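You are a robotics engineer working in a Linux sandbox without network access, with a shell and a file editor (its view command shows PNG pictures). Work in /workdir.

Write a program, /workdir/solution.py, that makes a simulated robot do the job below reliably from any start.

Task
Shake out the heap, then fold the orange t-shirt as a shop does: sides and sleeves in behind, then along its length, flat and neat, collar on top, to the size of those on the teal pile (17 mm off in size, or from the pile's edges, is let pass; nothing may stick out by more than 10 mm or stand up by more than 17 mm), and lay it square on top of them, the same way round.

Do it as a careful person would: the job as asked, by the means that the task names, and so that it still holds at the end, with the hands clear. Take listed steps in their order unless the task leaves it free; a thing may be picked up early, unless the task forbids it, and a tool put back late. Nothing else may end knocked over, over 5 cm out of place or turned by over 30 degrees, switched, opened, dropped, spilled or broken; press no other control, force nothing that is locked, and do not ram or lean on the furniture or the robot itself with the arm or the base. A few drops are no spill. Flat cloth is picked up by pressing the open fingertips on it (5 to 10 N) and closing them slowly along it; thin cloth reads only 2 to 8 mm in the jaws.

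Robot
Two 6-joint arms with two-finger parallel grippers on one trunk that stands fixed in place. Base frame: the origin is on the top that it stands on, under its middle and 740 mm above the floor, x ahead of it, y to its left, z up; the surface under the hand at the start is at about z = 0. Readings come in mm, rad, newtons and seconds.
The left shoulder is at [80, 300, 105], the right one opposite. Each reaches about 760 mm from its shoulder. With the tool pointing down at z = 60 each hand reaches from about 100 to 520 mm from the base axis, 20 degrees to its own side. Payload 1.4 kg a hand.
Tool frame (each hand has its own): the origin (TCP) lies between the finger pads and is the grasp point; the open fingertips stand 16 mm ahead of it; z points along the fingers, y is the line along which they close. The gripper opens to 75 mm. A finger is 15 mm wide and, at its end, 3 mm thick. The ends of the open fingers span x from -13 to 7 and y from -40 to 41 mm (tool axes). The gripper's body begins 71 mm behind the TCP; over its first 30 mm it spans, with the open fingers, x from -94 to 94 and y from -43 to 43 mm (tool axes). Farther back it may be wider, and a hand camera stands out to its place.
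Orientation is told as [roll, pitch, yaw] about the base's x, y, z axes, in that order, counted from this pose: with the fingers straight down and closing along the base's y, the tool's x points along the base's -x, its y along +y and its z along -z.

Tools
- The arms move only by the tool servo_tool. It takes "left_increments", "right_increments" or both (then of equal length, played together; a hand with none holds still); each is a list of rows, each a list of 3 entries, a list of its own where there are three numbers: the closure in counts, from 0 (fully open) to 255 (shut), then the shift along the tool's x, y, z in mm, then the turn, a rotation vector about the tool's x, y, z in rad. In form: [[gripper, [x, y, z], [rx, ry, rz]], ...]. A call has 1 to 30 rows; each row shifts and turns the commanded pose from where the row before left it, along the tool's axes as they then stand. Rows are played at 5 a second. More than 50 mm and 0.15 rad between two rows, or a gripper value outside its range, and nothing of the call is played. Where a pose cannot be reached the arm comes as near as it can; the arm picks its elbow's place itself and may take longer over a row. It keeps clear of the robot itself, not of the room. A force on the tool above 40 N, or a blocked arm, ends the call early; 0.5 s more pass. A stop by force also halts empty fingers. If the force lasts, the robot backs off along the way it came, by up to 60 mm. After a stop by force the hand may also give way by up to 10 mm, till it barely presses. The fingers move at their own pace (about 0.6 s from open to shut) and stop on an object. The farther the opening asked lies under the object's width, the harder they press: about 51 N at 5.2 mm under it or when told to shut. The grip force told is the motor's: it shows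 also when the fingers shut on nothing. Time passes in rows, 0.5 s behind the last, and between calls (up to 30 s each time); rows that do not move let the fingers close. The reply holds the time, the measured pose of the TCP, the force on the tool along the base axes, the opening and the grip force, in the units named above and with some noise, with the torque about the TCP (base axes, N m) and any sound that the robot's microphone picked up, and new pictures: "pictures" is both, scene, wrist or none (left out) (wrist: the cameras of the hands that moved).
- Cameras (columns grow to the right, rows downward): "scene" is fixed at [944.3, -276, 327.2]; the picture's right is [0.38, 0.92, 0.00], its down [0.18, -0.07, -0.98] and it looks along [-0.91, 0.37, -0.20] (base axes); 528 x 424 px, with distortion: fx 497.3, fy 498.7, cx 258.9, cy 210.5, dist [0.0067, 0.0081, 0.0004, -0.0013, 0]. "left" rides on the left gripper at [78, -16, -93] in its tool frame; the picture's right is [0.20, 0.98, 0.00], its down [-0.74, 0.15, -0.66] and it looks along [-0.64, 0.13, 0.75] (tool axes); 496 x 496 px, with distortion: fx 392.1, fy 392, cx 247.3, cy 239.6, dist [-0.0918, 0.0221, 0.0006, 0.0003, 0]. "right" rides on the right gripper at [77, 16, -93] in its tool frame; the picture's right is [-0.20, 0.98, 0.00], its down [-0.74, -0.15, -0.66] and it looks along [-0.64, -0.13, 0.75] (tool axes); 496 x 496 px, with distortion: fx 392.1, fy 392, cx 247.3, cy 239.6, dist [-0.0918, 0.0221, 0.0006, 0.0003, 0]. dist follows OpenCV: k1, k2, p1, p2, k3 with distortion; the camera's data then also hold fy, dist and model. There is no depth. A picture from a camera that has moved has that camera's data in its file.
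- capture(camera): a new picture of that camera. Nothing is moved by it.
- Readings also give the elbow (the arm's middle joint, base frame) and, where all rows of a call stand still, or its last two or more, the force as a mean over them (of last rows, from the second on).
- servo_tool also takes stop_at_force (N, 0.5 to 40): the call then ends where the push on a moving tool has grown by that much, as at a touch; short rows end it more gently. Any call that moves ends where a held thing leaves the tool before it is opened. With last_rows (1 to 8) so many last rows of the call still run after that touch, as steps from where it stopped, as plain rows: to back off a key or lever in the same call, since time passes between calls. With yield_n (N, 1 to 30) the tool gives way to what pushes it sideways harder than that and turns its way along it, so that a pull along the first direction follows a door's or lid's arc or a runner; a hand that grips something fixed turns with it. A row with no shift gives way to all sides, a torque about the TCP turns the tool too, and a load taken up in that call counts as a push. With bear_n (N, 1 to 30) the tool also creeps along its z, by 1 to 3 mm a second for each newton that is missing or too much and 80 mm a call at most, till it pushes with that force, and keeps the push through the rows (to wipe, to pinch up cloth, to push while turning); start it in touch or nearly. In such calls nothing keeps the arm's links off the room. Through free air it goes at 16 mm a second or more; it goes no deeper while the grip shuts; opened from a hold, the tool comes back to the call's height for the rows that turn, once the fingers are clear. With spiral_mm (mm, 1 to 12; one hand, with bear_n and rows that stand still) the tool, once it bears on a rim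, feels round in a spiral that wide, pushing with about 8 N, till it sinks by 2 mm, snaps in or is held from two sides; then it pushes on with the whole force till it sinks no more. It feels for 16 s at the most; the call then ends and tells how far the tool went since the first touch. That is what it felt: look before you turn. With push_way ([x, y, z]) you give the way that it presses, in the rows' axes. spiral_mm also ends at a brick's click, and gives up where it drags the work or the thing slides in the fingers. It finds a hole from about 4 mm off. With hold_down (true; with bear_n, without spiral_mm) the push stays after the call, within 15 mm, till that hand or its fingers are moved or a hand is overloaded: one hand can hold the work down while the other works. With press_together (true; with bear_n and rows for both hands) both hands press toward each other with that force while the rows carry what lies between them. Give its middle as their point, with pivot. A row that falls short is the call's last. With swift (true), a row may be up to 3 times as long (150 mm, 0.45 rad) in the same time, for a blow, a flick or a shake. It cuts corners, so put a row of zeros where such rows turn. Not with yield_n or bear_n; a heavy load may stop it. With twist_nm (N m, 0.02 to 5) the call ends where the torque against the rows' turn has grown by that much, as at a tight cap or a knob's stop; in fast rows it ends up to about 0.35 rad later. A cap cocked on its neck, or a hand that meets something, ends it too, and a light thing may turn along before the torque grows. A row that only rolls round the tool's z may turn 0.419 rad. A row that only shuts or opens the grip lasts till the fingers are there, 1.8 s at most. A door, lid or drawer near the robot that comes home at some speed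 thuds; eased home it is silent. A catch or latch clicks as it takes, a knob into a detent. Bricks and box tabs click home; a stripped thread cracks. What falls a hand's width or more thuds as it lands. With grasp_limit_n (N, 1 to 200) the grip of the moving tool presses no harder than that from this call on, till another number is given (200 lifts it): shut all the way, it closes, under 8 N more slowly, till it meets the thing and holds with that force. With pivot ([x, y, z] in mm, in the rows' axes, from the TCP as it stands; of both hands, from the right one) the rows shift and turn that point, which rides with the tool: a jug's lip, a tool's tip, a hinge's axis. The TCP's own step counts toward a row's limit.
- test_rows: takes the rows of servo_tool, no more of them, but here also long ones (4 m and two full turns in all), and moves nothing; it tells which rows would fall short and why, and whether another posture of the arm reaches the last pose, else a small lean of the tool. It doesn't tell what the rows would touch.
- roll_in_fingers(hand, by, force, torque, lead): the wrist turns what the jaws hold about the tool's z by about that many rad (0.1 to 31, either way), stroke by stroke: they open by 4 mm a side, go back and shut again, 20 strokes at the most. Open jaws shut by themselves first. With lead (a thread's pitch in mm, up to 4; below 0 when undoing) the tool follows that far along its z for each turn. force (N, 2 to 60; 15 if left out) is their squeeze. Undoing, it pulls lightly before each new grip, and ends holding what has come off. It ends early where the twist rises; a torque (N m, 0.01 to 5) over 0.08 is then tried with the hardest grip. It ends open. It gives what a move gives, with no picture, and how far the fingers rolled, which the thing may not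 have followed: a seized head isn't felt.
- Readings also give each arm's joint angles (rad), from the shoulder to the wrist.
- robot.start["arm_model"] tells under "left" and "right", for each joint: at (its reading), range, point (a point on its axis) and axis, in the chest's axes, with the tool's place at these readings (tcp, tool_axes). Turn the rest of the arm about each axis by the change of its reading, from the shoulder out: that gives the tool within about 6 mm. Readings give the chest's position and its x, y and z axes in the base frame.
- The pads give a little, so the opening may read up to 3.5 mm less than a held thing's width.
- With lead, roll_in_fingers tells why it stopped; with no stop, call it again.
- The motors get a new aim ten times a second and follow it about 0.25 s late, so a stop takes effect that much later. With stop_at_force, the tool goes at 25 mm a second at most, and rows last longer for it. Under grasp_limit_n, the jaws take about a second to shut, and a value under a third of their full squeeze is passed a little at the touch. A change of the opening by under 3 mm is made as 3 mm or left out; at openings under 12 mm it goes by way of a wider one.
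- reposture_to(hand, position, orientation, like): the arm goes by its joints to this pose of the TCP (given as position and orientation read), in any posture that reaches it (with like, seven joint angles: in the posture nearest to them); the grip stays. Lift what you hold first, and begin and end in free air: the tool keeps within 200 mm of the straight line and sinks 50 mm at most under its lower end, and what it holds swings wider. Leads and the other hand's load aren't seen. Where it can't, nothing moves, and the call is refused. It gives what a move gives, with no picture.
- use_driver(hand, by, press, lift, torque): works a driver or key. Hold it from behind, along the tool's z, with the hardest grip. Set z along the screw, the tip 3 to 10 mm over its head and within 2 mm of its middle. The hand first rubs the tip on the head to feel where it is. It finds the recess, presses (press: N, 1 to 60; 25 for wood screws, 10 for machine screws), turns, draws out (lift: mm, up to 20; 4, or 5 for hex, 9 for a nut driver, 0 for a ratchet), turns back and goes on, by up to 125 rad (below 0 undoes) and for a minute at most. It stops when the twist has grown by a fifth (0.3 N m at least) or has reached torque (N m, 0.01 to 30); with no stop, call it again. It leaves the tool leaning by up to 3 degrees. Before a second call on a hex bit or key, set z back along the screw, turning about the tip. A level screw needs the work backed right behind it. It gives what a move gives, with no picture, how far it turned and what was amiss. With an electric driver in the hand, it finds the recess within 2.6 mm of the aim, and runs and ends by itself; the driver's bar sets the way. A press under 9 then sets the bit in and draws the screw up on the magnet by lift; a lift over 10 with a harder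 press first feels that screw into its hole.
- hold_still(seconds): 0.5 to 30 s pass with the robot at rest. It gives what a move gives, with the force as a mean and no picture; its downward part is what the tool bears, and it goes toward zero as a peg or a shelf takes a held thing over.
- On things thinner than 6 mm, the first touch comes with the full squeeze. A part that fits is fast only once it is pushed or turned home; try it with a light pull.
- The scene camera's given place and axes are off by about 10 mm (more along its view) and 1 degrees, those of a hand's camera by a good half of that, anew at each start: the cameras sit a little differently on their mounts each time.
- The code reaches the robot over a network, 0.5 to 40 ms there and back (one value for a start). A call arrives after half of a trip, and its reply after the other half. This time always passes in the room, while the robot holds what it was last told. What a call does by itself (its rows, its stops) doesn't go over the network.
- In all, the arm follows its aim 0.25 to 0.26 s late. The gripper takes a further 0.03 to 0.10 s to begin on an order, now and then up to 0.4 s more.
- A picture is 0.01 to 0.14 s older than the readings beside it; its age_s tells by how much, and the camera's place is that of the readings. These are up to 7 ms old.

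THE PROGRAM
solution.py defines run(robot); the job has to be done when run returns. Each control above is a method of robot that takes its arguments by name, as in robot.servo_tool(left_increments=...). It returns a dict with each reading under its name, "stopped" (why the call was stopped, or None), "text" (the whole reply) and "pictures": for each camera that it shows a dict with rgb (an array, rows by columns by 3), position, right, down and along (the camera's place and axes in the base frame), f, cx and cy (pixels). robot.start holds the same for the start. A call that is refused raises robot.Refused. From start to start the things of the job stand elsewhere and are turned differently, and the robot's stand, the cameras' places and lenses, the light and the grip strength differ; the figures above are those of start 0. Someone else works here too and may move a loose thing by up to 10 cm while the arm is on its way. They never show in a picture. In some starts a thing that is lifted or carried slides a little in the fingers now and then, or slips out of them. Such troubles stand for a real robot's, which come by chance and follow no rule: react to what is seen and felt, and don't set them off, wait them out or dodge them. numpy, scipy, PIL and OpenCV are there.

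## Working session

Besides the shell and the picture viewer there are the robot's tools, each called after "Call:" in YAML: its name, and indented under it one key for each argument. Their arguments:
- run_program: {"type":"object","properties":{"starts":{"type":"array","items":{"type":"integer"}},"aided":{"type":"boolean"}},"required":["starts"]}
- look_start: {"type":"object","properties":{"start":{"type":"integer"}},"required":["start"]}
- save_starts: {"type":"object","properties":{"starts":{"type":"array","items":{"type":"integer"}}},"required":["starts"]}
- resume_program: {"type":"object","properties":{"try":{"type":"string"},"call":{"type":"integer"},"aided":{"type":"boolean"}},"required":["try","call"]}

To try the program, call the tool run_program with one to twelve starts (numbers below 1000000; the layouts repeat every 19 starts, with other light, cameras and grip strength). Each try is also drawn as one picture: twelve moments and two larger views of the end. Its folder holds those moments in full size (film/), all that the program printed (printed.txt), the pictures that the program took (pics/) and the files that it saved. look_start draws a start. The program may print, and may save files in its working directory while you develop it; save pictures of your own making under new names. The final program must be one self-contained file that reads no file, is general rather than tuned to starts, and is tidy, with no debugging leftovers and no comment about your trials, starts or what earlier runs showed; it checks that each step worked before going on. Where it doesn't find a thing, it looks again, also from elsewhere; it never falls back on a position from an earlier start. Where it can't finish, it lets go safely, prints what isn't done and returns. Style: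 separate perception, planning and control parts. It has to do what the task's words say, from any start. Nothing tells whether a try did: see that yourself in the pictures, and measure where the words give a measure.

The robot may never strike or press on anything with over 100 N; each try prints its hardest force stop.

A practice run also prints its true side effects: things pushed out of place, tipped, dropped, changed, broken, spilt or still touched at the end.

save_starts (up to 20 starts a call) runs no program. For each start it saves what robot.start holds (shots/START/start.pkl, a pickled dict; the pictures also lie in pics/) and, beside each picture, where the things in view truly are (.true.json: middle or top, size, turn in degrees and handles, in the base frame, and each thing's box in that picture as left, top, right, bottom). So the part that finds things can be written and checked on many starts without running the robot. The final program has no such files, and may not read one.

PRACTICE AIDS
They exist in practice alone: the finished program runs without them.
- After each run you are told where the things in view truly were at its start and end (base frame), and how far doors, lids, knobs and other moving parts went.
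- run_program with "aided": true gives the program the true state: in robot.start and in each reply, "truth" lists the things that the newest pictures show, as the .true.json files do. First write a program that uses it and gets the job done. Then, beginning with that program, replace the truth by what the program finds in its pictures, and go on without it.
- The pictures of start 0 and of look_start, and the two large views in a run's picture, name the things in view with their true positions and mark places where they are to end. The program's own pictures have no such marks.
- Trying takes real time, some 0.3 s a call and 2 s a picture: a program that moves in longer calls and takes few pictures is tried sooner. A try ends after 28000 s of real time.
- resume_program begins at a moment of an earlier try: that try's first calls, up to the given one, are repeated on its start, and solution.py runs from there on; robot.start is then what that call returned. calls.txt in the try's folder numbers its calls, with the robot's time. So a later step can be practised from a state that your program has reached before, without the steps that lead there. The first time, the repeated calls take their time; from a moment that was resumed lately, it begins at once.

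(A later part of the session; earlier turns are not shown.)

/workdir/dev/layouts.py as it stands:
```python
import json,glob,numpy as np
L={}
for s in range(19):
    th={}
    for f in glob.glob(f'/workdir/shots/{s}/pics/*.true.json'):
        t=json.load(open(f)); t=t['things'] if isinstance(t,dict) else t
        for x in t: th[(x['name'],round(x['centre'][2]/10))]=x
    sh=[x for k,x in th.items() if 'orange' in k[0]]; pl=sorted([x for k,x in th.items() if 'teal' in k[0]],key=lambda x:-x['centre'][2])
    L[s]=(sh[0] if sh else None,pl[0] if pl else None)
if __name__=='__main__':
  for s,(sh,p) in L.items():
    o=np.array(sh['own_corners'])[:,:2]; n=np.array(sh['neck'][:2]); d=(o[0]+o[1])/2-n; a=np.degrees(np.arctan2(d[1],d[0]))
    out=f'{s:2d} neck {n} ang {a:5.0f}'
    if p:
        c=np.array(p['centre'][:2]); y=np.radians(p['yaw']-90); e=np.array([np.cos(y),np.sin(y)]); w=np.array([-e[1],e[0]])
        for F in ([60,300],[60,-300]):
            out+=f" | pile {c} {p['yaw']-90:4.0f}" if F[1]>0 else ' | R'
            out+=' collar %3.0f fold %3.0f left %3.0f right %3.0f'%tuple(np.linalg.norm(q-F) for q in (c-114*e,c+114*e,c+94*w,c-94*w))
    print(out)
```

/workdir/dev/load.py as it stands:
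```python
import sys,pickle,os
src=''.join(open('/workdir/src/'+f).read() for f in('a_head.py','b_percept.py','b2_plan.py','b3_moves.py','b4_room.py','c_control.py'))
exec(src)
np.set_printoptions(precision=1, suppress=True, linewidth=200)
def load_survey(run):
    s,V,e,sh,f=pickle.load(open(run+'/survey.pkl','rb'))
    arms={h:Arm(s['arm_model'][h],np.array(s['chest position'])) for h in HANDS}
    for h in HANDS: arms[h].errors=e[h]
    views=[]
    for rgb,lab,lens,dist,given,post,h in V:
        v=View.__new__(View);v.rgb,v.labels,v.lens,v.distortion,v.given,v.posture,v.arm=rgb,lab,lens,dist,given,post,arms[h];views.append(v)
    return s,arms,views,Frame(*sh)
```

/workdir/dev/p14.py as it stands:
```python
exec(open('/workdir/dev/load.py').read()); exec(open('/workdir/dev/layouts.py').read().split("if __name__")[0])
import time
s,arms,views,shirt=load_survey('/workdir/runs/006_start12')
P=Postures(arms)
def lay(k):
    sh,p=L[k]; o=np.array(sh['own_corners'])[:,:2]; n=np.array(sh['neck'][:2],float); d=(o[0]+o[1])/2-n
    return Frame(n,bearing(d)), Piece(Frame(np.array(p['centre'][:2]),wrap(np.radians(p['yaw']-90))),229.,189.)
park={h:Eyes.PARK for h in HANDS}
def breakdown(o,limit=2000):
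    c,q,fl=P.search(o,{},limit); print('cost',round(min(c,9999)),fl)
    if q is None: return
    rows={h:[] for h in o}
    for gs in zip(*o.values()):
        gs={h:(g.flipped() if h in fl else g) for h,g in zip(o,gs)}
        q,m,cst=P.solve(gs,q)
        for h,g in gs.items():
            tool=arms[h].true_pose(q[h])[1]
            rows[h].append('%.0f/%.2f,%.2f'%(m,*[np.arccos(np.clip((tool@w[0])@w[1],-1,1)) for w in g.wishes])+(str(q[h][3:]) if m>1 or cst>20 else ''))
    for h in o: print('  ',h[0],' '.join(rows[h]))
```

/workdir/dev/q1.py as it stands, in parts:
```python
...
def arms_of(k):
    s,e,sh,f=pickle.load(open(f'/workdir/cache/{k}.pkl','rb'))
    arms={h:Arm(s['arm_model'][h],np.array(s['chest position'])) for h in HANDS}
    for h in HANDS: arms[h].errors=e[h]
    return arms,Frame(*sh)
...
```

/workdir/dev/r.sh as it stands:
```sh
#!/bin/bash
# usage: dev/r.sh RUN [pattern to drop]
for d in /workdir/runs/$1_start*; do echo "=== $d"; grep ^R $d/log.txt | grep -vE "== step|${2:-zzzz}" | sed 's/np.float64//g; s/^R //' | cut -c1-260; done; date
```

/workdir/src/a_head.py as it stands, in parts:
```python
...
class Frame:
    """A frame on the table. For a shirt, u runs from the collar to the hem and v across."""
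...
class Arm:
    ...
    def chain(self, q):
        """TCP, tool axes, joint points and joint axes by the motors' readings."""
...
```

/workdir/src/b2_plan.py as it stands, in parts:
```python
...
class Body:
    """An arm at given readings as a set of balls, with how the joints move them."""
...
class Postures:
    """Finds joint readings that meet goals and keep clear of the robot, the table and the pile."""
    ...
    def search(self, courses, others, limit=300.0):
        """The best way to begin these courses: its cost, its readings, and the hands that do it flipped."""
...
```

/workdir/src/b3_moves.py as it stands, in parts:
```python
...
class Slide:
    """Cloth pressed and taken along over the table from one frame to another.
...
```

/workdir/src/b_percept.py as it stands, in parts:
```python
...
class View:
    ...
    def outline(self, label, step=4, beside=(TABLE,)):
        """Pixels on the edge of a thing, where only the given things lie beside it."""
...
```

View /workdir/tmp.png

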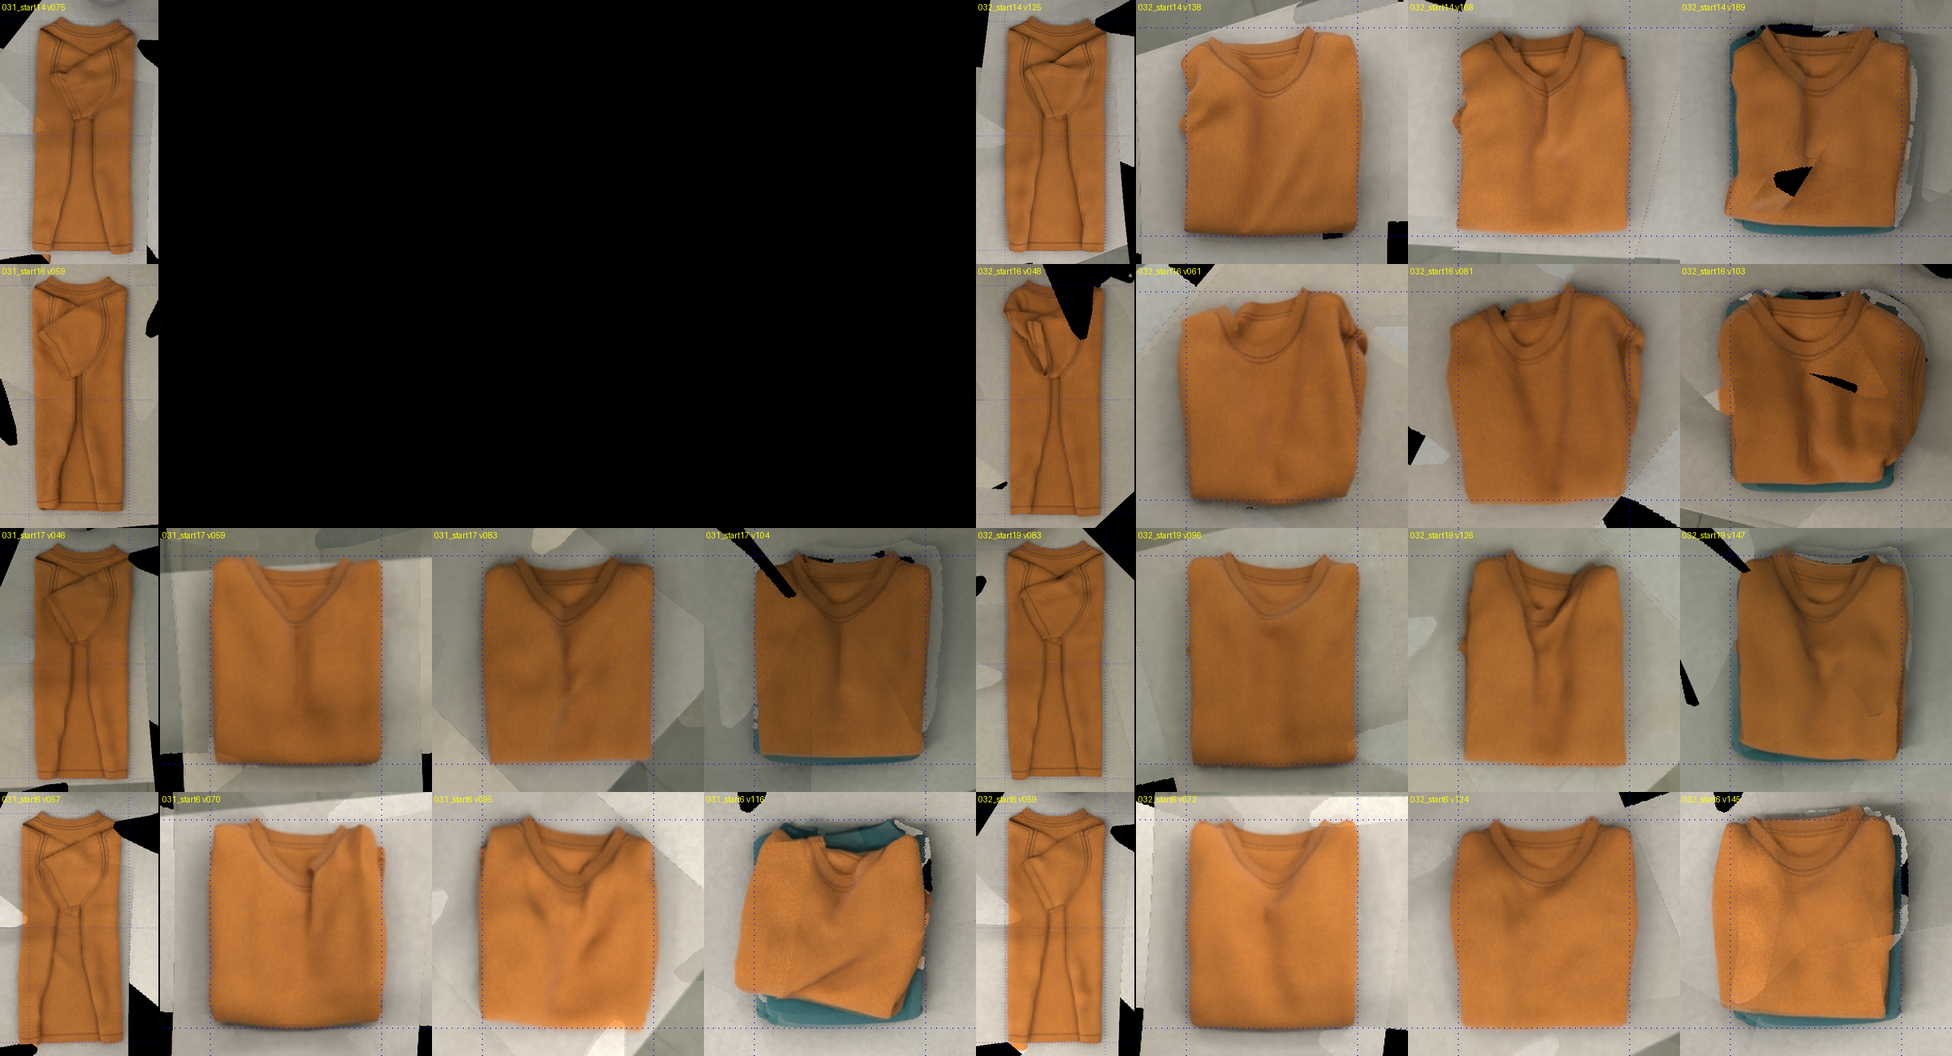

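```bash
cd /workdir && for r in 031 032; do dev/r.sh $r | grep -E "===|packet|final own|slide|strip" | sed 's/own.*neck/neck/'; done | cut -c1-170; grep -nE "\[(9|10|11|12|13|14|15|16|27|28|29|30|31|43|44|45|46|131|132|133|134)\]" runs/032_start14/log.txt | cut -c1-260
```

```text
=== /workdir/runs/031_start14
slide 10 (346,-156,0.05) -> (306,-16,0.05) {'left': ([-71.0, 126.0], (1.6)), 'right': ([-71.0, -126.0], (1.6))}
  plan ['slide', 'slide_to'] 1 []
strip (297,-31,0.04) 431x182
strip (297,-32,0.04) 432x182
strip (297,-31,0.04) 432x180
=== /workdir/runs/031_start16
slide 9 (471,-329,1.01) -> (451,-329,1.01) {'right': ([-88.0, 126.0], 0.0)}
  plan ['slide', 'slide_to'] 0 []
slide 18 (468,-329,1.00) -> (448,-329,1.00) {'right': ([-88.0, 126.0], 0.0)}
  plan ['slide', 'slide_to'] 0 []
strip (452,-329,0.97) 436x174
slide 59 (452,-329,0.97) -> (352,-229,0.52) {'right': ([-44.0, 47.0], 0.0)}
  plan ['slide', 'slide_to'] 1 []
=== /workdir/runs/031_start17
strip (294,-4,-0.04) 435x182
packet 59 (419,-9,3.09) 224x187
  packet neck [-105.    1.] top 37.0 open 0.27
slide 63 (419,-9,3.09) -> (389,21,5.63) {'right': ([0.0, 0.0], (1.6))}
  plan ['slide', 'slide_to'] 1 ['right']
packet 74 (392,16,5.47) 220x184
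  packet neck [-101.    0.] top 35.0 open 0.27
packet 83 (392,17,5.48) 220x184
  packet neck [-100.    0.] top 35.0 open 0.27
  final neck [-104.   -2.] top 75.0 open 0.27
=== /workdir/runs/031_start6
slide 10 (312,-73,0.00) -> (332,-33,0.00) {'left': ([-71.0, 126.0], (1.6)), 'right': ([-71.0, -126.0], (1.6))}
  plan ['slide', 'slide_to'] 0 []
strip (313,-39,-0.11) 430x186
packet 70 (440,-53,3.05) 221x192
  packet neck [-104.    8.] top 44.0 open 0.28
slide 76 (440,-53,3.05) -> (410,-53,5.63) {'right': ([0.0, 0.0], (0.5))}
  plan ['slide', 'slide_to'] 1 ['right']
packet 86 (427,-35,5.39) 225x195
  packet neck [-102.   10.] top 43.0 open 0.28
packet 95 (427,-34,5.39) 226x194
  packet neck [-101.   10.] top 43.0 open 0.28
  final neck [-75.  16.] top 82.0 open 0.24
=== /workdir/runs/032_start14
slide 10 (350,-157,0.05) -> (310,-17,0.05) {'left': ([177.0, 126.0], (1.6)), 'right': ([-142.0, 126.0], (1.6))}
  plan ['slide', 'slide_to'] 7 ['right']
FAIL 14 move<slide<slide_to stopped in row 1 (left hand): the arm was blocked; the commanded pose is now the measured one []
slide 26 (351,-157,0.04) -> (311,-17,0.04) {'left': ([177.0, 126.0], (1.6)), 'right': ([-142.0, 126.0], (1.6))}
  plan ['slide', 'slide_to'] 7 ['right']
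FAIL 30 move<slide<slide_to stopped in row 2 (left hand): the force on the tool passed its limit at 40 N (the readings are from after the stop); the commanded pose is now
slide 42 (355,-158,0.02) -> (315,-59,-0.08) {'left': ([177.0, 126.0], (1.6)), 'right': ([-142.0, 126.0], (1.6))}
  plan ['slide', 'slide_to'] 8 ['right']
FAIL 45 move<slide<slide_to stopped in row 1 (left hand): the arm was blocked; the commanded pose is now the measured one []
FAIL 46 move<slide<slide_to stopped in row 8 (left hand): the force on the tool passed its limit at 40 N (the readings are from after the stop); the commanded pose is now
slide 59 (332,-125,-0.12) -> (332,-124,-0.02) {'left': ([-142.0, 126.0], (0.0)), 'right': ([177.0, -126.0], (0.0))}
  plan ['slide', 'slide_to'] 0 ['right']
strip (322,-128,-0.09) 437x186
slide 107 (322,-128,-0.09) -> (322,-103,-0.39) {'left': ([-143.0, 0.0], (1.6)), 'right': ([179.0, 0.0], (1.6))}
  plan ['slide', 'slide_to'] 13 ['left']
strip (323,-103,-0.35) 435x186
slide 116 (323,-103,-0.35) -> (348,-103,-0.35) {'left': ([-142.0, 0.0], (1.6)), 'right': ([178.0, 0.0], (1.6))}
  plan ['slide', 'slide_to'] 1 []
strip (337,-100,-0.37) 433x184
packet 138 (447,-153,2.83) 221x188
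  packet neck [-101.  -12.] top 41.0 open 0.28
slide 138 (447,-153,2.83) -> (447,-123,-0.11) {'right': ([0.0, 0.0], (0.5))}
  plan ['slide', 'slide_to'] 1 []
packet 149 (440,-124,0.28) 216x182
  packet neck [-104.   -7.] top 43.0 open 0.28
slide 149 (440,-124,0.28) -> (440,-124,-0.01) {'right': ([0.0, 0.0], (0.0))}
  plan ['slide', 'slide_to'] 0 []
packet 159 (441,-120,0.05) 218x184
  packet neck [-104.   -6.] top 42.0 open 0.28
packet 168 (439,-117,0.05) 218x182
  packet neck [-103.   -8.] top 42.0 open 0.28
  final neck [-105.   -2.] top 81.0 open 0.27
=== /workdir/runs/032_start16
strip (462,-331,0.98) 435x188
slide 41 (462,-331,0.98) -> (337,-256,0.38) {'right': ([-89.0, 54.0], 0.0)}
  plan ['slide', 'slide_to'] 2 []
strip (348,-264,0.36) 434x186
packet 61 (464,-216,3.36) 229x199
  packet neck [-105.  -15.] top 53.0 open 0.29
slide 61 (464,-216,3.36) -> (464,-246,6.56) {'right': ([0.0, 0.0], (0.0))}
  plan ['slide', 'slide_to'] 1 ['right']
packet 72 (462,-248,6.37) 234x206
  packet neck [-103.  -20.] top 51.0 open 0.29
packet 81 (462,-248,6.40) 232x203
  packet neck [-103.  -18.] top 51.0 open 0.29
  final neck [-104.  -11.] top 84.0 open 0.28
=== /workdir/runs/032_start19
strip (297,10,-0.24) 436x182
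slide 75 (297,10,-0.24) -> (297,-15,-0.24) {'left': ([-142.0, 0.0], (1.6)), 'right': ([178.0, 0.0], (1.6))}
  plan ['slide', 'slide_to'] 2 []
strip (296,-5,-0.25) 438x184
packet 96 (421,-38,2.90) 228x181
  packet neck [-105.    4.] top 42.0 open 0.28
slide 96 (421,-38,2.90) -> (391,-38,5.64) {'right': ([0.0, 0.0], (0.5))}
  plan ['slide', 'slide_to'] 1 ['right']
packet 107 (396,-54,5.40) 228x176
  packet neck [-98.   8.] top 42.0 open 0.27
slide 107 (396,-54,5.40) -> (396,-54,5.69) {'right': ([0.0, 0.0], (2.6))}
  plan ['slide', 'slide_to'] 0 []
packet 117 (391,-59,5.56) 229x172
  packet neck [-100.   13.] top 42.0 open 0.26
packet 126 (390,-58,5.56) 229x173
  packet neck [-99.  12.] top 42.0 open 0.26
  final neck [-103.   10.] top 76.0 open 0.27
=== /workdir/runs/032_start6
slide 10 (312,-72,0.00) -> (312,-32,0.00) {'left': ([177.0, 126.0], (1.6)), 'right': ([-142.0, 126.0], (1.6))}
  plan ['slide', 'slide_to'] 2 ['right']
strip (304,-35,-0.02) 437x180
packet 72 (432,-37,3.13) 224x184
  packet neck [-103.    5.] top 46.0 open 0.27
slide 72 (432,-37,3.13) -> (402,-37,5.94) {'right': ([0.0, 0.0], (0.5))}
  plan ['slide', 'slide_to'] 1 ['right']
packet 83 (411,-39,5.77) 223x181
  packet neck [-100.    5.] top 45.0 open 0.27
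packet 92 (411,-38,5.77) 222x180
  packet neck [-99.   5.] top 45.0 open 0.27
packet 108 (409,-38,5.78) 222x190
  packet neck [-101.    3.] top 41.0 open 0.28
packet 124 (401,-40,5.83) 224x198
  packet neck [-103.    0.] top 40.0 open 0.29
  final neck [-116.  -17.] top 78.0 open 0.28
13:  [9] travel<look_from<look_at     t=19.5 real=19 r aim[ 410.3 -229.6  278.9] off[-0.7 -2.7  1.3] z[ 37  28 -89] F[-1.1 -1.4 -0.6] w=74.9 
14:  [10] travel<look_from<look_at     t=20.9 real=21 r aim[395.8 -71.  279.1] off[ 3.2 -1.6  1.1] z[ 22  42 -88] F[-1.5  0.6 -0.8] w=74.9 
20:  [11] travel<begin<slide           t=49.1 real=63 l aim[520.7 -23.   73. ] off[-10.2   7.2 -26.1] z[ 39   6 -92] F[ 0.   1.6 -2.1] w=70.0 
21:  [11] travel<begin<slide           t=49.1 real=63 r aim[202.4 -37.5  73. ] off[-0.8 -0.1 -0.2] z[   0    0 -100] F[0.5 0.4 0.3] w=70.0 
22:  [12] move<descend<slide           t=50.5 real=67 l aim[520.7 -23.   28. ] off[-2.7 -1.2 -0.4] z[ 38   1 -93] F[-7.   4.7  0.3] w=70.0 
23:  [12] move<descend<slide           t=50.5 real=67 r aim[202.4 -37.5  28. ] off[1.  2.7 3.5] z[   0    1 -100] F[-0.9  0.3  0.7] w=70.0 
24:  [13] move<slide<slide_to          t=51.2 real=71 l aim[522.6 -22.1  11. ] off[-9.9  2.2  3.4] z[ 33   1 -94] F[-19.8  15.3   2.9] w=70.0 
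25:  [13] move<slide<slide_to          t=51.2 real=71 r aim[201.8 -39.3  11. ] off[0.5 0.6 3.7] z[   0    0 -100] F[ 0.1 -0.6  0.1] w=70.0 
26:  [14] move<slide<slide_to          t=52.0 real=75 l aim[504.6 -14.8  -0.6] off[0. 0. 0.] z[ 29   4 -96] F[-1.3  1.3 -0.1] w=70.0 FAIL stopped in row 1 (left hand): the arm was blocked; the commanded pose is now the measured one []
27:  [14] move<slide<slide_to          t=52.0 real=75 r aim[201.2 -38.8  13.8] off[0. 0. 0.] z[   0    0 -100] F[ 1.  -0.6  0. ] w=70.0 FAIL stopped in row 1 (left hand): the arm was blocked; the commanded pose is now the measured one []
29:  [15] follow<rise<slide            t=53.2 real=79 l aim[504.6 -14.8  74.4] off[ 1.4 -2.3  1.8] z[ 41   2 -91] F[-1.3  1.7 -1.2] w=70.0 
30:  [15] follow<rise<slide            t=53.2 real=79 r aim[201.2 -38.8  88.8] off[ 1.   1.3 -3.9] z[   0    0 -100] F[-1.1  0.2 -1.1] w=70.0 
31:  [16] travel<park<look_at          t=55.8 real=80 l aim[280.8 403.2 195.6] off[-3.8 -0.4 -1.3] z[ 20  11 -97] F[1.3 1.1 1.8] w=74.9 
48:  [27] travel<begin<slide           t=108.3 real=147 l aim[521.8 -23.3  73. ] off[-2.6  4.9 -4. ] z[ 44   2 -90] F[-2.8  2.5 -1.8] w=70.0 
49:  [27] travel<begin<slide           t=108.3 real=147 r aim[203.5 -37.4  73. ] off[ 0.5  1.1 -1. ] z[   0    0 -100] F[0.9 1.1 0.1] w=70.0 
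50:  [28] move<descend<slide           t=109.7 real=152 l aim[521.8 -23.3  28. ] off[-11.9   9.2 -16.1] z[ 34   5 -94] F[-7.2  5.8 -3.6] w=70.0 
51:  [28] move<descend<slide           t=109.7 real=152 r aim[203.6 -37.3  28. ] off[1.2 1.8 5.1] z[   0    1 -100] F[ 0.3 -0.2  1.1] w=70.0 
52:  [29] move<slide<slide_to          t=110.5 real=155 l aim[530.2 -29.8  11. ] off[-16.7  11.9   0.5] z[ 35   4 -93] F[-17.2  13.   -0.9] w=70.0 
53:  [29] move<slide<slide_to          t=110.5 real=155 r aim[202.7 -38.6  11. ] off[0.4 3.  4.6] z[   0    1 -100] F[0.  0.9 0.9] w=70.0 
54:  [30] move<slide<slide_to          t=111.5 real=161 l aim[512.5 -17.3  -1.9] off[0. 0. 0.] z[ 34   4 -94] F[ 3.3 -2.7  0.3] w=70.0 FAIL stopped in row 2 (left hand): the force on the tool passed its limit at 40 N (the readings are from after the stop); the
55:  [30] move<slide<slide_to          t=111.5 real=161 r aim[200.2 -42.    4.9] off[0. 0. 0.] z[  -1   -2 -100] F[-0.4 -0.2  0.8] w=70.0 FAIL stopped in row 2 (left hand): the force on the tool passed its limit at 40 N (the readings are from after the stop); 
57:  [31] follow<rise<slide            t=113.0 real=166 l aim[512.5 -17.3  73.1] off[ -9.9  10.3 -33.5] z[ 36   9 -93] F[-14.4  11.7  -7.8] w=70.0 
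58:  [31] follow<rise<slide            t=113.0 real=166 r aim[200.2 -42.   79.9] off[-0.9 -2.  -6.2] z[  -1   -3 -100] F[0.4 1.5 0.4] w=70.0 
76:  [43] travel<begin<slide           t=170.0 real=241 l aim[529.3 -28.7  73. ] off[-17.8  15.2 -33.4] z[ 39   7 -92] F[-7.8  6.7 -5.2] w=70.0 
77:  [43] travel<begin<slide           t=170.0 real=241 r aim[210.8 -35.5  73. ] off[-1.1 -0.7 -3. ] z[   0   -1 -100] F[0.6 1.3 0.1] w=70.0 
78:  [44] move<descend<slide           t=171.4 real=247 l aim[529.3 -28.7  28. ] off[-15.9  12.1 -13.8] z[ 36   5 -93] F[-22.9  18.5  -4.8] w=70.0 
79:  [44] move<descend<slide           t=171.4 real=247 r aim[210.8 -35.5  28. ] off[-1.1  0.5  2.3] z[   0    0 -100] F[-0.8  0.   0.1] w=70.0 
80:  [45] move<slide<slide_to          t=172.1 real=251 l aim[507.5 -13.5   1.9] off[0. 0. 0.] z[ 33   7 -94] F[ 2.8 -2.5  0. ] w=70.0 FAIL stopped in row 1 (left hand): the arm was blocked; the commanded pose is now the measured one []
81:  [45] move<slide<slide_to          t=172.1 real=251 r aim[208.9 -36.4  28.2] off[0. 0. 0.] z[   0   -1 -100] F[ 0.3 -0.4 -0.8] w=70.0 FAIL stopped in row 1 (left hand): the arm was blocked; the commanded pose is now the measured one []
83:  [46] move<slide<slide_to          t=174.2 real=263 l aim[528.5 -29.9  -1.6] off[0. 0. 0.] z[ 35  -7 -93] F[ 2.8 -2.5 -0.4] w=70.0 FAIL stopped in row 8 (left hand): the force on the tool passed its limit at 40 N (the readings are from after the stop); the
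84:  [46] move<slide<slide_to          t=174.2 real=263 r aim[204.8   6.7   4.5] off[0. 0. 0.] z[   1   -1 -100] F[0.6 0.6 1.9] w=70.0 FAIL stopped in row 8 (left hand): the force on the tool passed its limit at 40 N (the readings are from after the stop); the
220:  [132] move<fold_in_half<run        t=407.8 real=754 l aim[556.  -97.9  26. ] off[-20.3   8.6  -8.5] z[-12 -93 -36] F[-8.5  3.1 -0.5] w=2.3 
221:  [132] move<fold_in_half<run        t=407.8 real=754 r aim[ 494.7 -247.8   26. ] off[-3.7 -0.4 -0.1] z[ 32  85 -41] F[-2.   0.8  0.9] w=3.0 
222:  [133] move<slip_out<fold_in_half   t=411.0 real=763 l aim[537.2 -45.3  29.3] off[0. 0. 0.] z[-12 -90 -41] F[ 2.9 -1.2 -1. ] w=26.1 FAIL stopped in row 11 (left hand): the arm was blocked; the commanded pose is now the measured one []
223:  [133] move<slip_out<fold_in_half   t=411.0 real=763 r aim[ 476.6 -289.1  101. ] off[0. 0. 0.] z[ 33  84 -42] F[ 0.2  0.7 -0.1] w=26.1 FAIL stopped in row 11 (left hand): the arm was blocked; the commanded pose is now the measured one []
225:  [134] travel<park<look_at          t=414.2 real=765 l aim[280.8 403.2 195.6] off[2.4 0.8 1. ] z[ 25  10 -96] F[0.9 0.2 2.3] w=74.9 
```

```bash
cd /workdir && cat dev/q1.py dev/p17.py | head -80; sed -n 10,16p runs/032_start14/calls.txt | cut -c1-400; ls runs/032_start14 runs/032_start14/film
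```

```text
exec(open('/workdir/dev/load.py').read())
np.set_printoptions(precision=2)
def arms_of(k):
    s,e,sh,f=pickle.load(open(f'/workdir/cache/{k}.pkl','rb'))
    arms={h:Arm(s['arm_model'][h],np.array(s['chest position'])) for h in HANDS}
    for h in HANDS: arms[h].errors=e[h]
    return arms,Frame(*sh)
if __name__=='__main__':
  for k,strip in ((14,Piece(Frame(np.array([297,-31.]),.04),431,182)),(6,Piece(Frame(np.array([313,-39.]),-.11),430,186)),(17,Piece(Frame(np.array([294,-4.]),-.04),435,182))):
    arms,_=arms_of(k); P=Postures(arms)
    c,q,fl=P.search(CollarFold(strip).outline(),{})
    print(k,c,fl)
    for h in HANDS:
        b=Body(arms[h],q[h]); print(h,q[h],b.tip, 'tool x',b.tool[:,0])
        if h=='left': print(np.c_[b.balls,Body.RADII].round()[[3,7,8,11,12,13,14,15,16,17,18,19]].astype(int).tolist())
  print(arms['left'].limits)
exec(open('/workdir/dev/p14.py').read())
def fmt(f): return 'None' if f is None else '(%d,%d,%.2f)'%(*f.origin,f.angle)
def sl(s): return None if s is None else {h[0]:p[0].round().tolist() for h,p in s.presses.items()}
def R(c): return round(min(999,c))
for k in map(int,sys.argv[1:]):
    sh,pile=lay(k); P.obstacles=pile_as_balls(pile); t=time.time()
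    room=Room(arms,sh); room.set_pile(pile)
    S=[side_strain(1),side_strain(-1),collar_strain(436,178,201)]
    out=[k,fmt(sh),[R(n(P,sh,300)) for n in S]]
    for needs in (S,S[:2]):
        if worst_strain(needs,P,sh,12)<12: out.append('stay'); break
        f=room.best_place(sh,OUTLINE,np.linspace(-.3,.3,7),np.arange(-160,161,20),needs,20); out+=[fmt(f),round(time.time()-t)]
        if f is not None:
            out+=[[R(n(P,f,300)) for n in S],sl(plan_slide(P,Piece(sh.at([209,0]),451.,333.),f.at([209,0]),3.))]; sh=f; break
    st=Piece(sh.at([201,0]),436.,178.); need=[collar_strain(436,178)]
    if worst_strain(need,P,st.frame,10)>10:
        f=room.best_place(st.frame,st.outline,np.linspace(-.9,.9,13),np.arange(-200,201,25),need,45); out+=['| strip',fmt(f and f.at([-218,0])),round(time.time()-t)]
        if f: out+=[R(need[0](P,f,300)),sl(plan_slide(P,st,f,8.))]; st=replace(st,frame=f)
    pk=Piece(st.frame.at([218+22-113,0],np.pi),226.,182.)
    slants=Carry.best_toes(Postures(arms),replace(pk,frame=Frame(pk.frame.origin,-.45)),pile); need=carry_strain(pk,pile,slants)
    f=room.best_place(pk.frame,pk.outline,wrap(np.arange(-.75,.2,.15)-pk.frame.angle),np.arange(-120,121,30),[need],25)
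    out+=['| packet',fmt(pk.frame),fmt(f),round(time.time()-t)]
    if f:
        out+=[R(need(P,f,100)),np.round(list(slants.values()),1),sl(plan_slide(P,pk,f,8.))]
    print(*out,round(time.time()-t),flush=True)
10 20.9 s servo_tool
11 49.1 s servo_tool
12 50.5 s servo_tool
13 51.2 s servo_tool
14 52.0 s servo_tool
15 53.2 s servo_tool
16 55.8 s servo_tool
runs/032_start14:
calls.txt
film
film.png
final.pkl
log.txt
pics
pile.pkl
printed.txt
solution.py
state1.pkl
state2.pkl
state3.pkl
state4.pkl
state5.pkl
state6.pkl
state7.pkl
v010_shirt.png
v026_shirt.png
v042_shirt.png
v059_shirt.png
v070_shirt.png
v107_shirt.png
v116_shirt.png
v125_shirt.png
v138_packet.png
v149_packet.png
v159_packet.png
v168_packet.png
v189_final.png
v_pile.png

runs/032_start14/film:
00_0s.png
01_49s.png
02_74s.png
03_122s.png
04_185s.png
05_233s.png
06_318s.png
07_398s.png
08_496s.png
09_507s.png
10_518s.png
11_553s.png
```

```bash
cd /workdir && cat > dev/q2.py <<'E'
exec(open('/workdir/dev/q1.py').read().split("if __name__")[0])
arms,sh=arms_of(14); P=Postures(arms)
s=Slide(Frame(np.array([350,-157.]),.05),Frame(np.array([310,-17.]),.05),{'left':(np.array([177,126.]),np.pi/2),'right':(np.array([-142,126.]),np.pi/2)},3.)
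c,q,fl=P.search(s.outline(),{})
print(c,q,fl); print(arms['left'].limits, arms['left'].errors)
b=Body(arms['left'],q['left']); print(np.c_[b.balls,Body.RADII].round().astype(int).tolist())
print(arms['left'].chain(q['left'])[2])
E
python3 dev/q2.py; python3 dev/sheet.py 2 800 runs/032_start14/film/01_49s.png runs/032_start14/film/07_398s.png runs/032_start14/film/00_0s.png runs/032_start14/film/08_496s.png; cat dev/sheet.py
```

```text
7.3303430233613724 {'left': array([0.64, 1.25, 0.26, 1.29, 1.75, 0.71]), 'right': array([ 1.21,  0.1 ,  2.15,  0.86,  1.52, -1.93])} ['right']
[[-2.58  3.02]
 [-0.7   2.06]
 [ 0.03  3.05]
 [-1.54  1.54]
 [ 0.03  3.11]
 [-2.06  2.06]] [ 0.01  0.   -0.01  0.07  0.03 -0.04  1.29  1.43 -6.99  0.    0.   -0.   15.4  -3.11  1.27 -0.   -0.    0.    0.   -0.    0.  ]
[[60, 230, 0, 45], [60, 370, 0, 45], [60, 300, 35, 65], [76, 288, 105, 54], [126, 251, 126, 36], [177, 214, 147, 36], [227, 176, 168, 40], [277, 139, 189, 50], [315, 111, 248, 40], [367, 73, 254, 40], [419, 34, 260, 40], [470, -4, 266, 45], [521, -41, 210, 45], [501, -20, 172, 45], [520, -23, 126, 45], [534, 0, 125, 35], [538, -43, 129, 35], [518, -29, 66, 22], [444, -30, 117, 15], [406, -37, 83, 30], [515, -33, 22, 12]]
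[[ 60.   299.9   64.1 ]
 [ 76.05 287.97 105.  ]
 [277.11 139.13 189.31]
 [470.22  -3.89 265.99]
 [520.55 -41.13 210.05]
 [504.14 -20.98 163.92]]
import sys,glob,os
from PIL import Image,ImageDraw
def sheet(files,out='/workdir/tmp.png',cols=4,w=400):
    ims=[Image.open(f).convert('RGB') for f in files]
    ims=[i.resize((w,int(i.height*w/i.width)),Image.LANCZOS) for i in ims]
    h=max(i.height for i in ims);rows=(len(ims)+cols-1)//cols
    W=Image.new('RGB',(w*min(cols,len(ims)),h*rows))
    for k,(i,f) in enumerate(zip(ims,files)):
        ImageDraw.Draw(i).text((3,3),os.path.basename(f)[:-4],fill=(255,255,0))
        W.paste(i,((k%cols)*w,(k//cols)*h))
    W.save(out)
if __name__=='__main__':
    sheet(sys.argv[3:],cols=int(sys.argv[1]),w=int(sys.argv[2]))
```

View /workdir/tmp.png

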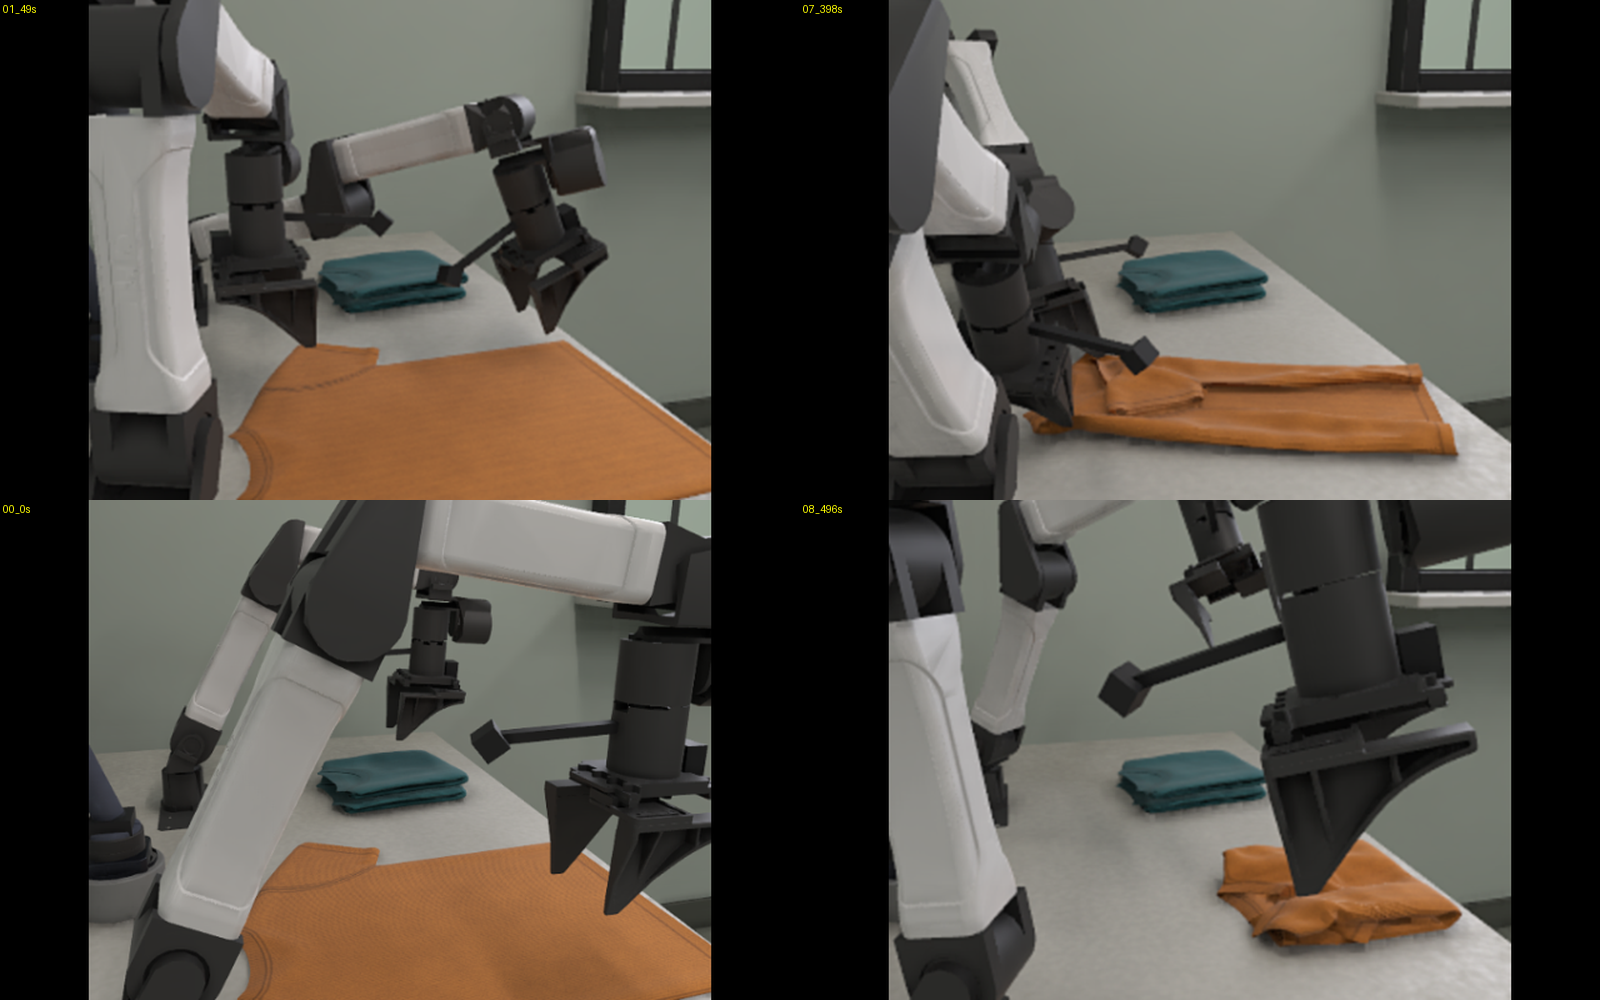

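```bash
cd /workdir && cat dev/p14.py dev/p18.py dev/load.py; grep -E "glide<lay|move<slip_out<lay" runs/032_start19/log.txt runs/032_start6/log.txt | cut -c1-220 | tail -36
```

```text
exec(open('/workdir/dev/load.py').read()); exec(open('/workdir/dev/layouts.py').read().split("if __name__")[0])
import time
s,arms,views,shirt=load_survey('/workdir/runs/006_start12')
P=Postures(arms)
def lay(k):
    sh,p=L[k]; o=np.array(sh['own_corners'])[:,:2]; n=np.array(sh['neck'][:2],float); d=(o[0]+o[1])/2-n
    return Frame(n,bearing(d)), Piece(Frame(np.array(p['centre'][:2]),wrap(np.radians(p['yaw']-90))),229.,189.)
park={h:Eyes.PARK for h in HANDS}
def breakdown(o,limit=2000):
    c,q,fl=P.search(o,{},limit); print('cost',round(min(c,9999)),fl)
    if q is None: return
    rows={h:[] for h in o}
    for gs in zip(*o.values()):
        gs={h:(g.flipped() if h in fl else g) for h,g in zip(o,gs)}
        q,m,cst=P.solve(gs,q)
        for h,g in gs.items():
            tool=arms[h].true_pose(q[h])[1]
            rows[h].append('%.0f/%.2f,%.2f'%(m,*[np.arccos(np.clip((tool@w[0])@w[1],-1,1)) for w in g.wishes])+(str(q[h][3:]) if m>1 or cst>20 else ''))
    for h in o: print('  ',h[0],' '.join(rows[h]))
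exec(open('/workdir/dev/p14.py').read())
def detail(carry):
    o=carry.outline(); c,q,fl=P.search(o,{},2000)
    if q is None: return print('none')
    rows={h:[] for h in o}
    for gs in zip(*o.values()):
        gs={h:(g.flipped() if h in fl else g) for h,g in zip(o,gs)}
        q,m,cst=P.solve(gs,q)
        for h,g in gs.items():
            tool=arms[h].true_pose(q[h])[1]; w=g.wishes[2]
            rows[h].append('%.0f/e%.2f/l%.2f'%(m,np.arccos(np.clip((tool@w[0])@w[1],-1,1)),np.arcsin(abs(tool[2,1]))))
    for h in o: print('    ',h[0],' '.join(rows[h]))
for k in map(int,sys.argv[1:]):
    sh,pile=lay(k); P.obstacles=pile_as_balls(pile); t=time.time()
    x,y=(400,-20) if sh.origin[1]>-300 else (450,-210)
    pk=Piece(Frame(np.array([x,y],float),pile.frame.angle/4-.45),226.,182.)
    sl=Carry.best_toes(Postures(arms),pk,pile)
    print(k,sl and np.round(list(sl.values()),1),round(time.time()-t,1),sl and [round(min(999,P.search(Carry(replace(pk,frame=Frame(np.array([x,y],float),a)),pile,sl).outline(),{})[0])) for a in np.arange(-.9,.1,.15)],flush=True)
    if sl: detail(Carry(pk,pile,sl))
import sys,pickle,os
src=''.join(open('/workdir/src/'+f).read() for f in('a_head.py','b_percept.py','b2_plan.py','b3_moves.py','b4_room.py','c_control.py'))
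exec(src)
np.set_printoptions(precision=1, suppress=True, linewidth=200)
def load_survey(run):
    s,V,e,sh,f=pickle.load(open(run+'/survey.pkl','rb'))
    arms={h:Arm(s['arm_model'][h],np.array(s['chest position'])) for h in HANDS}
    for h in HANDS: arms[h].errors=e[h]
    views=[]
    for rgb,lab,lens,dist,given,post,h in V:
        v=View.__new__(View);v.rgb,v.labels,v.lens,v.distortion,v.given,v.posture,v.arm=rgb,lab,lens,dist,given,post,arms[h];views.append(v)
    return s,arms,views,Frame(*sh)
runs/032_start19/log.txt:  [132] move<glide<lay_on_pile       t=357.3 real=784 l aim[417.1 -18.6  65. ] off[-1.1  1.9 -4.5] z[ 19 -85 -50] F[ 1.   0.  -1.6] w=7.2 
runs/032_start19/log.txt:  [132] move<glide<lay_on_pile       t=357.3 real=784 r aim[353.9 -89.5  65. ] off[-2.  -1.1 -3.8] z[ 48  54 -69] F[-0.9 -0.5 -1.1] w=6.0 
runs/032_start19/log.txt:  [133] move<glide<lay_on_pile       t=359.3 real=799 l aim[417.1 -18.6 140. ] off[-2.4  1.7 -7.4] z[ 19 -85 -50] F[-0.5  0.6 -0.3] w=7.2 
runs/032_start19/log.txt:  [133] move<glide<lay_on_pile       t=359.3 real=799 r aim[353.9 -89.5 140. ] off[ 0.4 -0.5 -4. ] z[ 48  54 -69] F[ 0.4  0.2 -0.8] w=6.0 
runs/032_start19/log.txt:  [134] move<glide<lay_on_pile       t=364.4 real=839 l aim[340.3 509.8 140. ] off[ 1.  -3.9  3.2] z[ 62 -49 -61] F[ 0.4 -0.3  0. ] w=7.2 
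runs/032_start19/log.txt:  [134] move<glide<lay_on_pile       t=364.4 real=839 r aim[317.4 417.5 140. ] off[ 1.4 -3.1  3.1] z[ 24  92 -30] F[ 0.5  0.3 -0.2] w=5.9 
runs/032_start19/log.txt:  [135] move<glide<lay_on_pile       t=366.2 real=855 l aim[340.3 509.8 102. ] off[ 0.1 -0.3  3.9] z[ 60 -55 -58] F[-0.2 -0.6 -0.3] w=7.2 
runs/032_start19/log.txt:  [135] move<glide<lay_on_pile       t=366.2 real=855 r aim[317.5 417.6 102. ] off[ 2.6 -2.4 -1.9] z[ 24  90 -36] F[ 0.4  1.4 -0.1] w=5.9 
runs/032_start19/log.txt:  [136] move<glide<lay_on_pile       t=368.2 real=876 l aim[345.5 531.4  57.2] off[-2.2 -4.3  7.1] z[ 60 -59 -54] F[-0.2 -1.4  1.4] w=7.2 
runs/032_start19/log.txt:  [136] move<glide<lay_on_pile       t=368.2 real=876 r aim[310.2 397.5  61.3] off[ 1.   1.1 -0.4] z[ 21  85 -49] F[0.9 1.9 0.6] w=5.9 
runs/032_start19/log.txt:  [137] move<slip_out<lay_on_pile    t=371.1 real=895 l aim[322.  569.6 145. ] off[ 0.9 -0.5 -0.5] z[ 70 -38 -60] F[0.  1.4 0.1] w=25.4 
runs/032_start19/log.txt:  [137] move<slip_out<lay_on_pile    t=371.1 real=895 r aim[299.6 354.  149.4] off[ -1.2   1.2 -11.7] z[ 22  90 -38] F[ 0.2 -0.6 -1.1] w=26.1 
runs/032_start6/log.txt:  [98] move<slip_out<lay_on_pile    t=267.5 real=665 l aim[435.1  75.3 111.3] off[ 3.4  0.5 -7. ] z[  9 -94 -32] F[ 1.2 -0.8 -0.7] w=25.5 
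runs/032_start6/log.txt:  [98] move<slip_out<lay_on_pile    t=267.5 real=665 r aim[ 345.5 -138.6  111.3] off[-0.1  0.4  3.3] z[ 48  82 -30] F[-0.3  1.  -2.2] w=25.8 
runs/032_start6/log.txt:  [114] move<slip_out<lay_on_pile    t=307.5 real=741 l aim[432.7  80.4 111.3] off[-0.2  1.5 -6.5] z[ 11 -94 -32] F[ 0.5  0.1 -0.4] w=26.0 
runs/032_start6/log.txt:  [114] move<slip_out<lay_on_pile    t=307.5 real=741 r aim[ 343.9 -143.4  111.3] off[-1.3  0.5  1.4] z[ 46  83 -31] F[-0.7  0.5 -1.2] w=26.3 
runs/032_start6/log.txt:  [130] move<glide<lay_on_pile       t=346.2 real=818 l aim[422.   16.1  65. ] off[ 2.6  1.3 -3.7] z[ 23 -78 -58] F[ 0.9  0.4 -0.9] w=4.5 
runs/032_start6/log.txt:  [130] move<glide<lay_on_pile       t=346.2 real=818 r aim[369.  -91.7  65. ] off[-3.9 -0.2 -4.9] z[ 35  72 -60] F[ 0.2 -0.1 -1.8] w=6.7 
runs/032_start6/log.txt:  [131] move<glide<lay_on_pile       t=348.3 real=832 l aim[422.   16.1 140. ] off[-0.2  3.  -8. ] z[ 23 -78 -58] F[ 0.2  0.1 -1.7] w=4.5 
runs/032_start6/log.txt:  [131] move<glide<lay_on_pile       t=348.3 real=832 r aim[369.  -91.7 140. ] off[-1.7 -0.5 -3.3] z[ 35  71 -60] F[-0.2  0.3 -1.2] w=6.7 
runs/032_start6/log.txt:  [132] move<glide<lay_on_pile       t=353.1 real=865 l aim[392.8 485.5 140. ] off[ 3.  -4.7  6.3] z[ 56 -56 -62] F[-0.4 -1.7 -1.1] w=4.5 
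runs/032_start6/log.txt:  [132] move<glide<lay_on_pile       t=353.1 real=865 r aim[388.9 365.3 140. ] off[ 1.3 -2.8 24.3] z[  5  93 -37] F[-0.1 -0.5  0.4] w=6.7 
runs/032_start6/log.txt:  [133] move<glide<lay_on_pile       t=354.9 real=879 l aim[392.8 485.5 102. ] off[ 2.3 -1.3  6.2] z[ 54 -61 -58] F[ 0.6 -0.8  0.4] w=4.5 
runs/032_start6/log.txt:  [133] move<glide<lay_on_pile       t=354.9 real=879 r aim[388.9 365.3 102. ] off[-1.7 -2.7 -9.2] z[  3  89 -45] F[ 0.9  1.3 -0.8] w=6.7 
runs/032_start6/log.txt:  [134] move<glide<lay_on_pile       t=357.1 real=899 l aim[391.9 508.4  55.6] off[ 0.7 -9.2  6.3] z[ 54 -67 -50] F[-1.3 -5.2  0.3] w=4.5 
runs/032_start6/log.txt:  [134] move<glide<lay_on_pile       t=357.1 real=899 r aim[389.1 345.   66.5] off[-3.1 11.3 32.8] z[  3  92 -40] F[ 0.9  3.3 -0.2] w=6.7 
runs/032_start6/log.txt:  [135] move<slip_out<lay_on_pile    t=359.9 real=914 l aim[367.9 546.3 143.5] off[ 5.2 -1.7  0.8] z[ 65 -46 -60] F[-0.4 -1.3 -0.6] w=25.8 
runs/032_start6/log.txt:  [135] move<slip_out<lay_on_pile    t=359.9 real=914 r aim[388.  300.1 154.6] off[ -1.7  -1.3 -12.4] z[  3  92 -38] F[ 0.7  1.1 -0.8] w=25.8 
```

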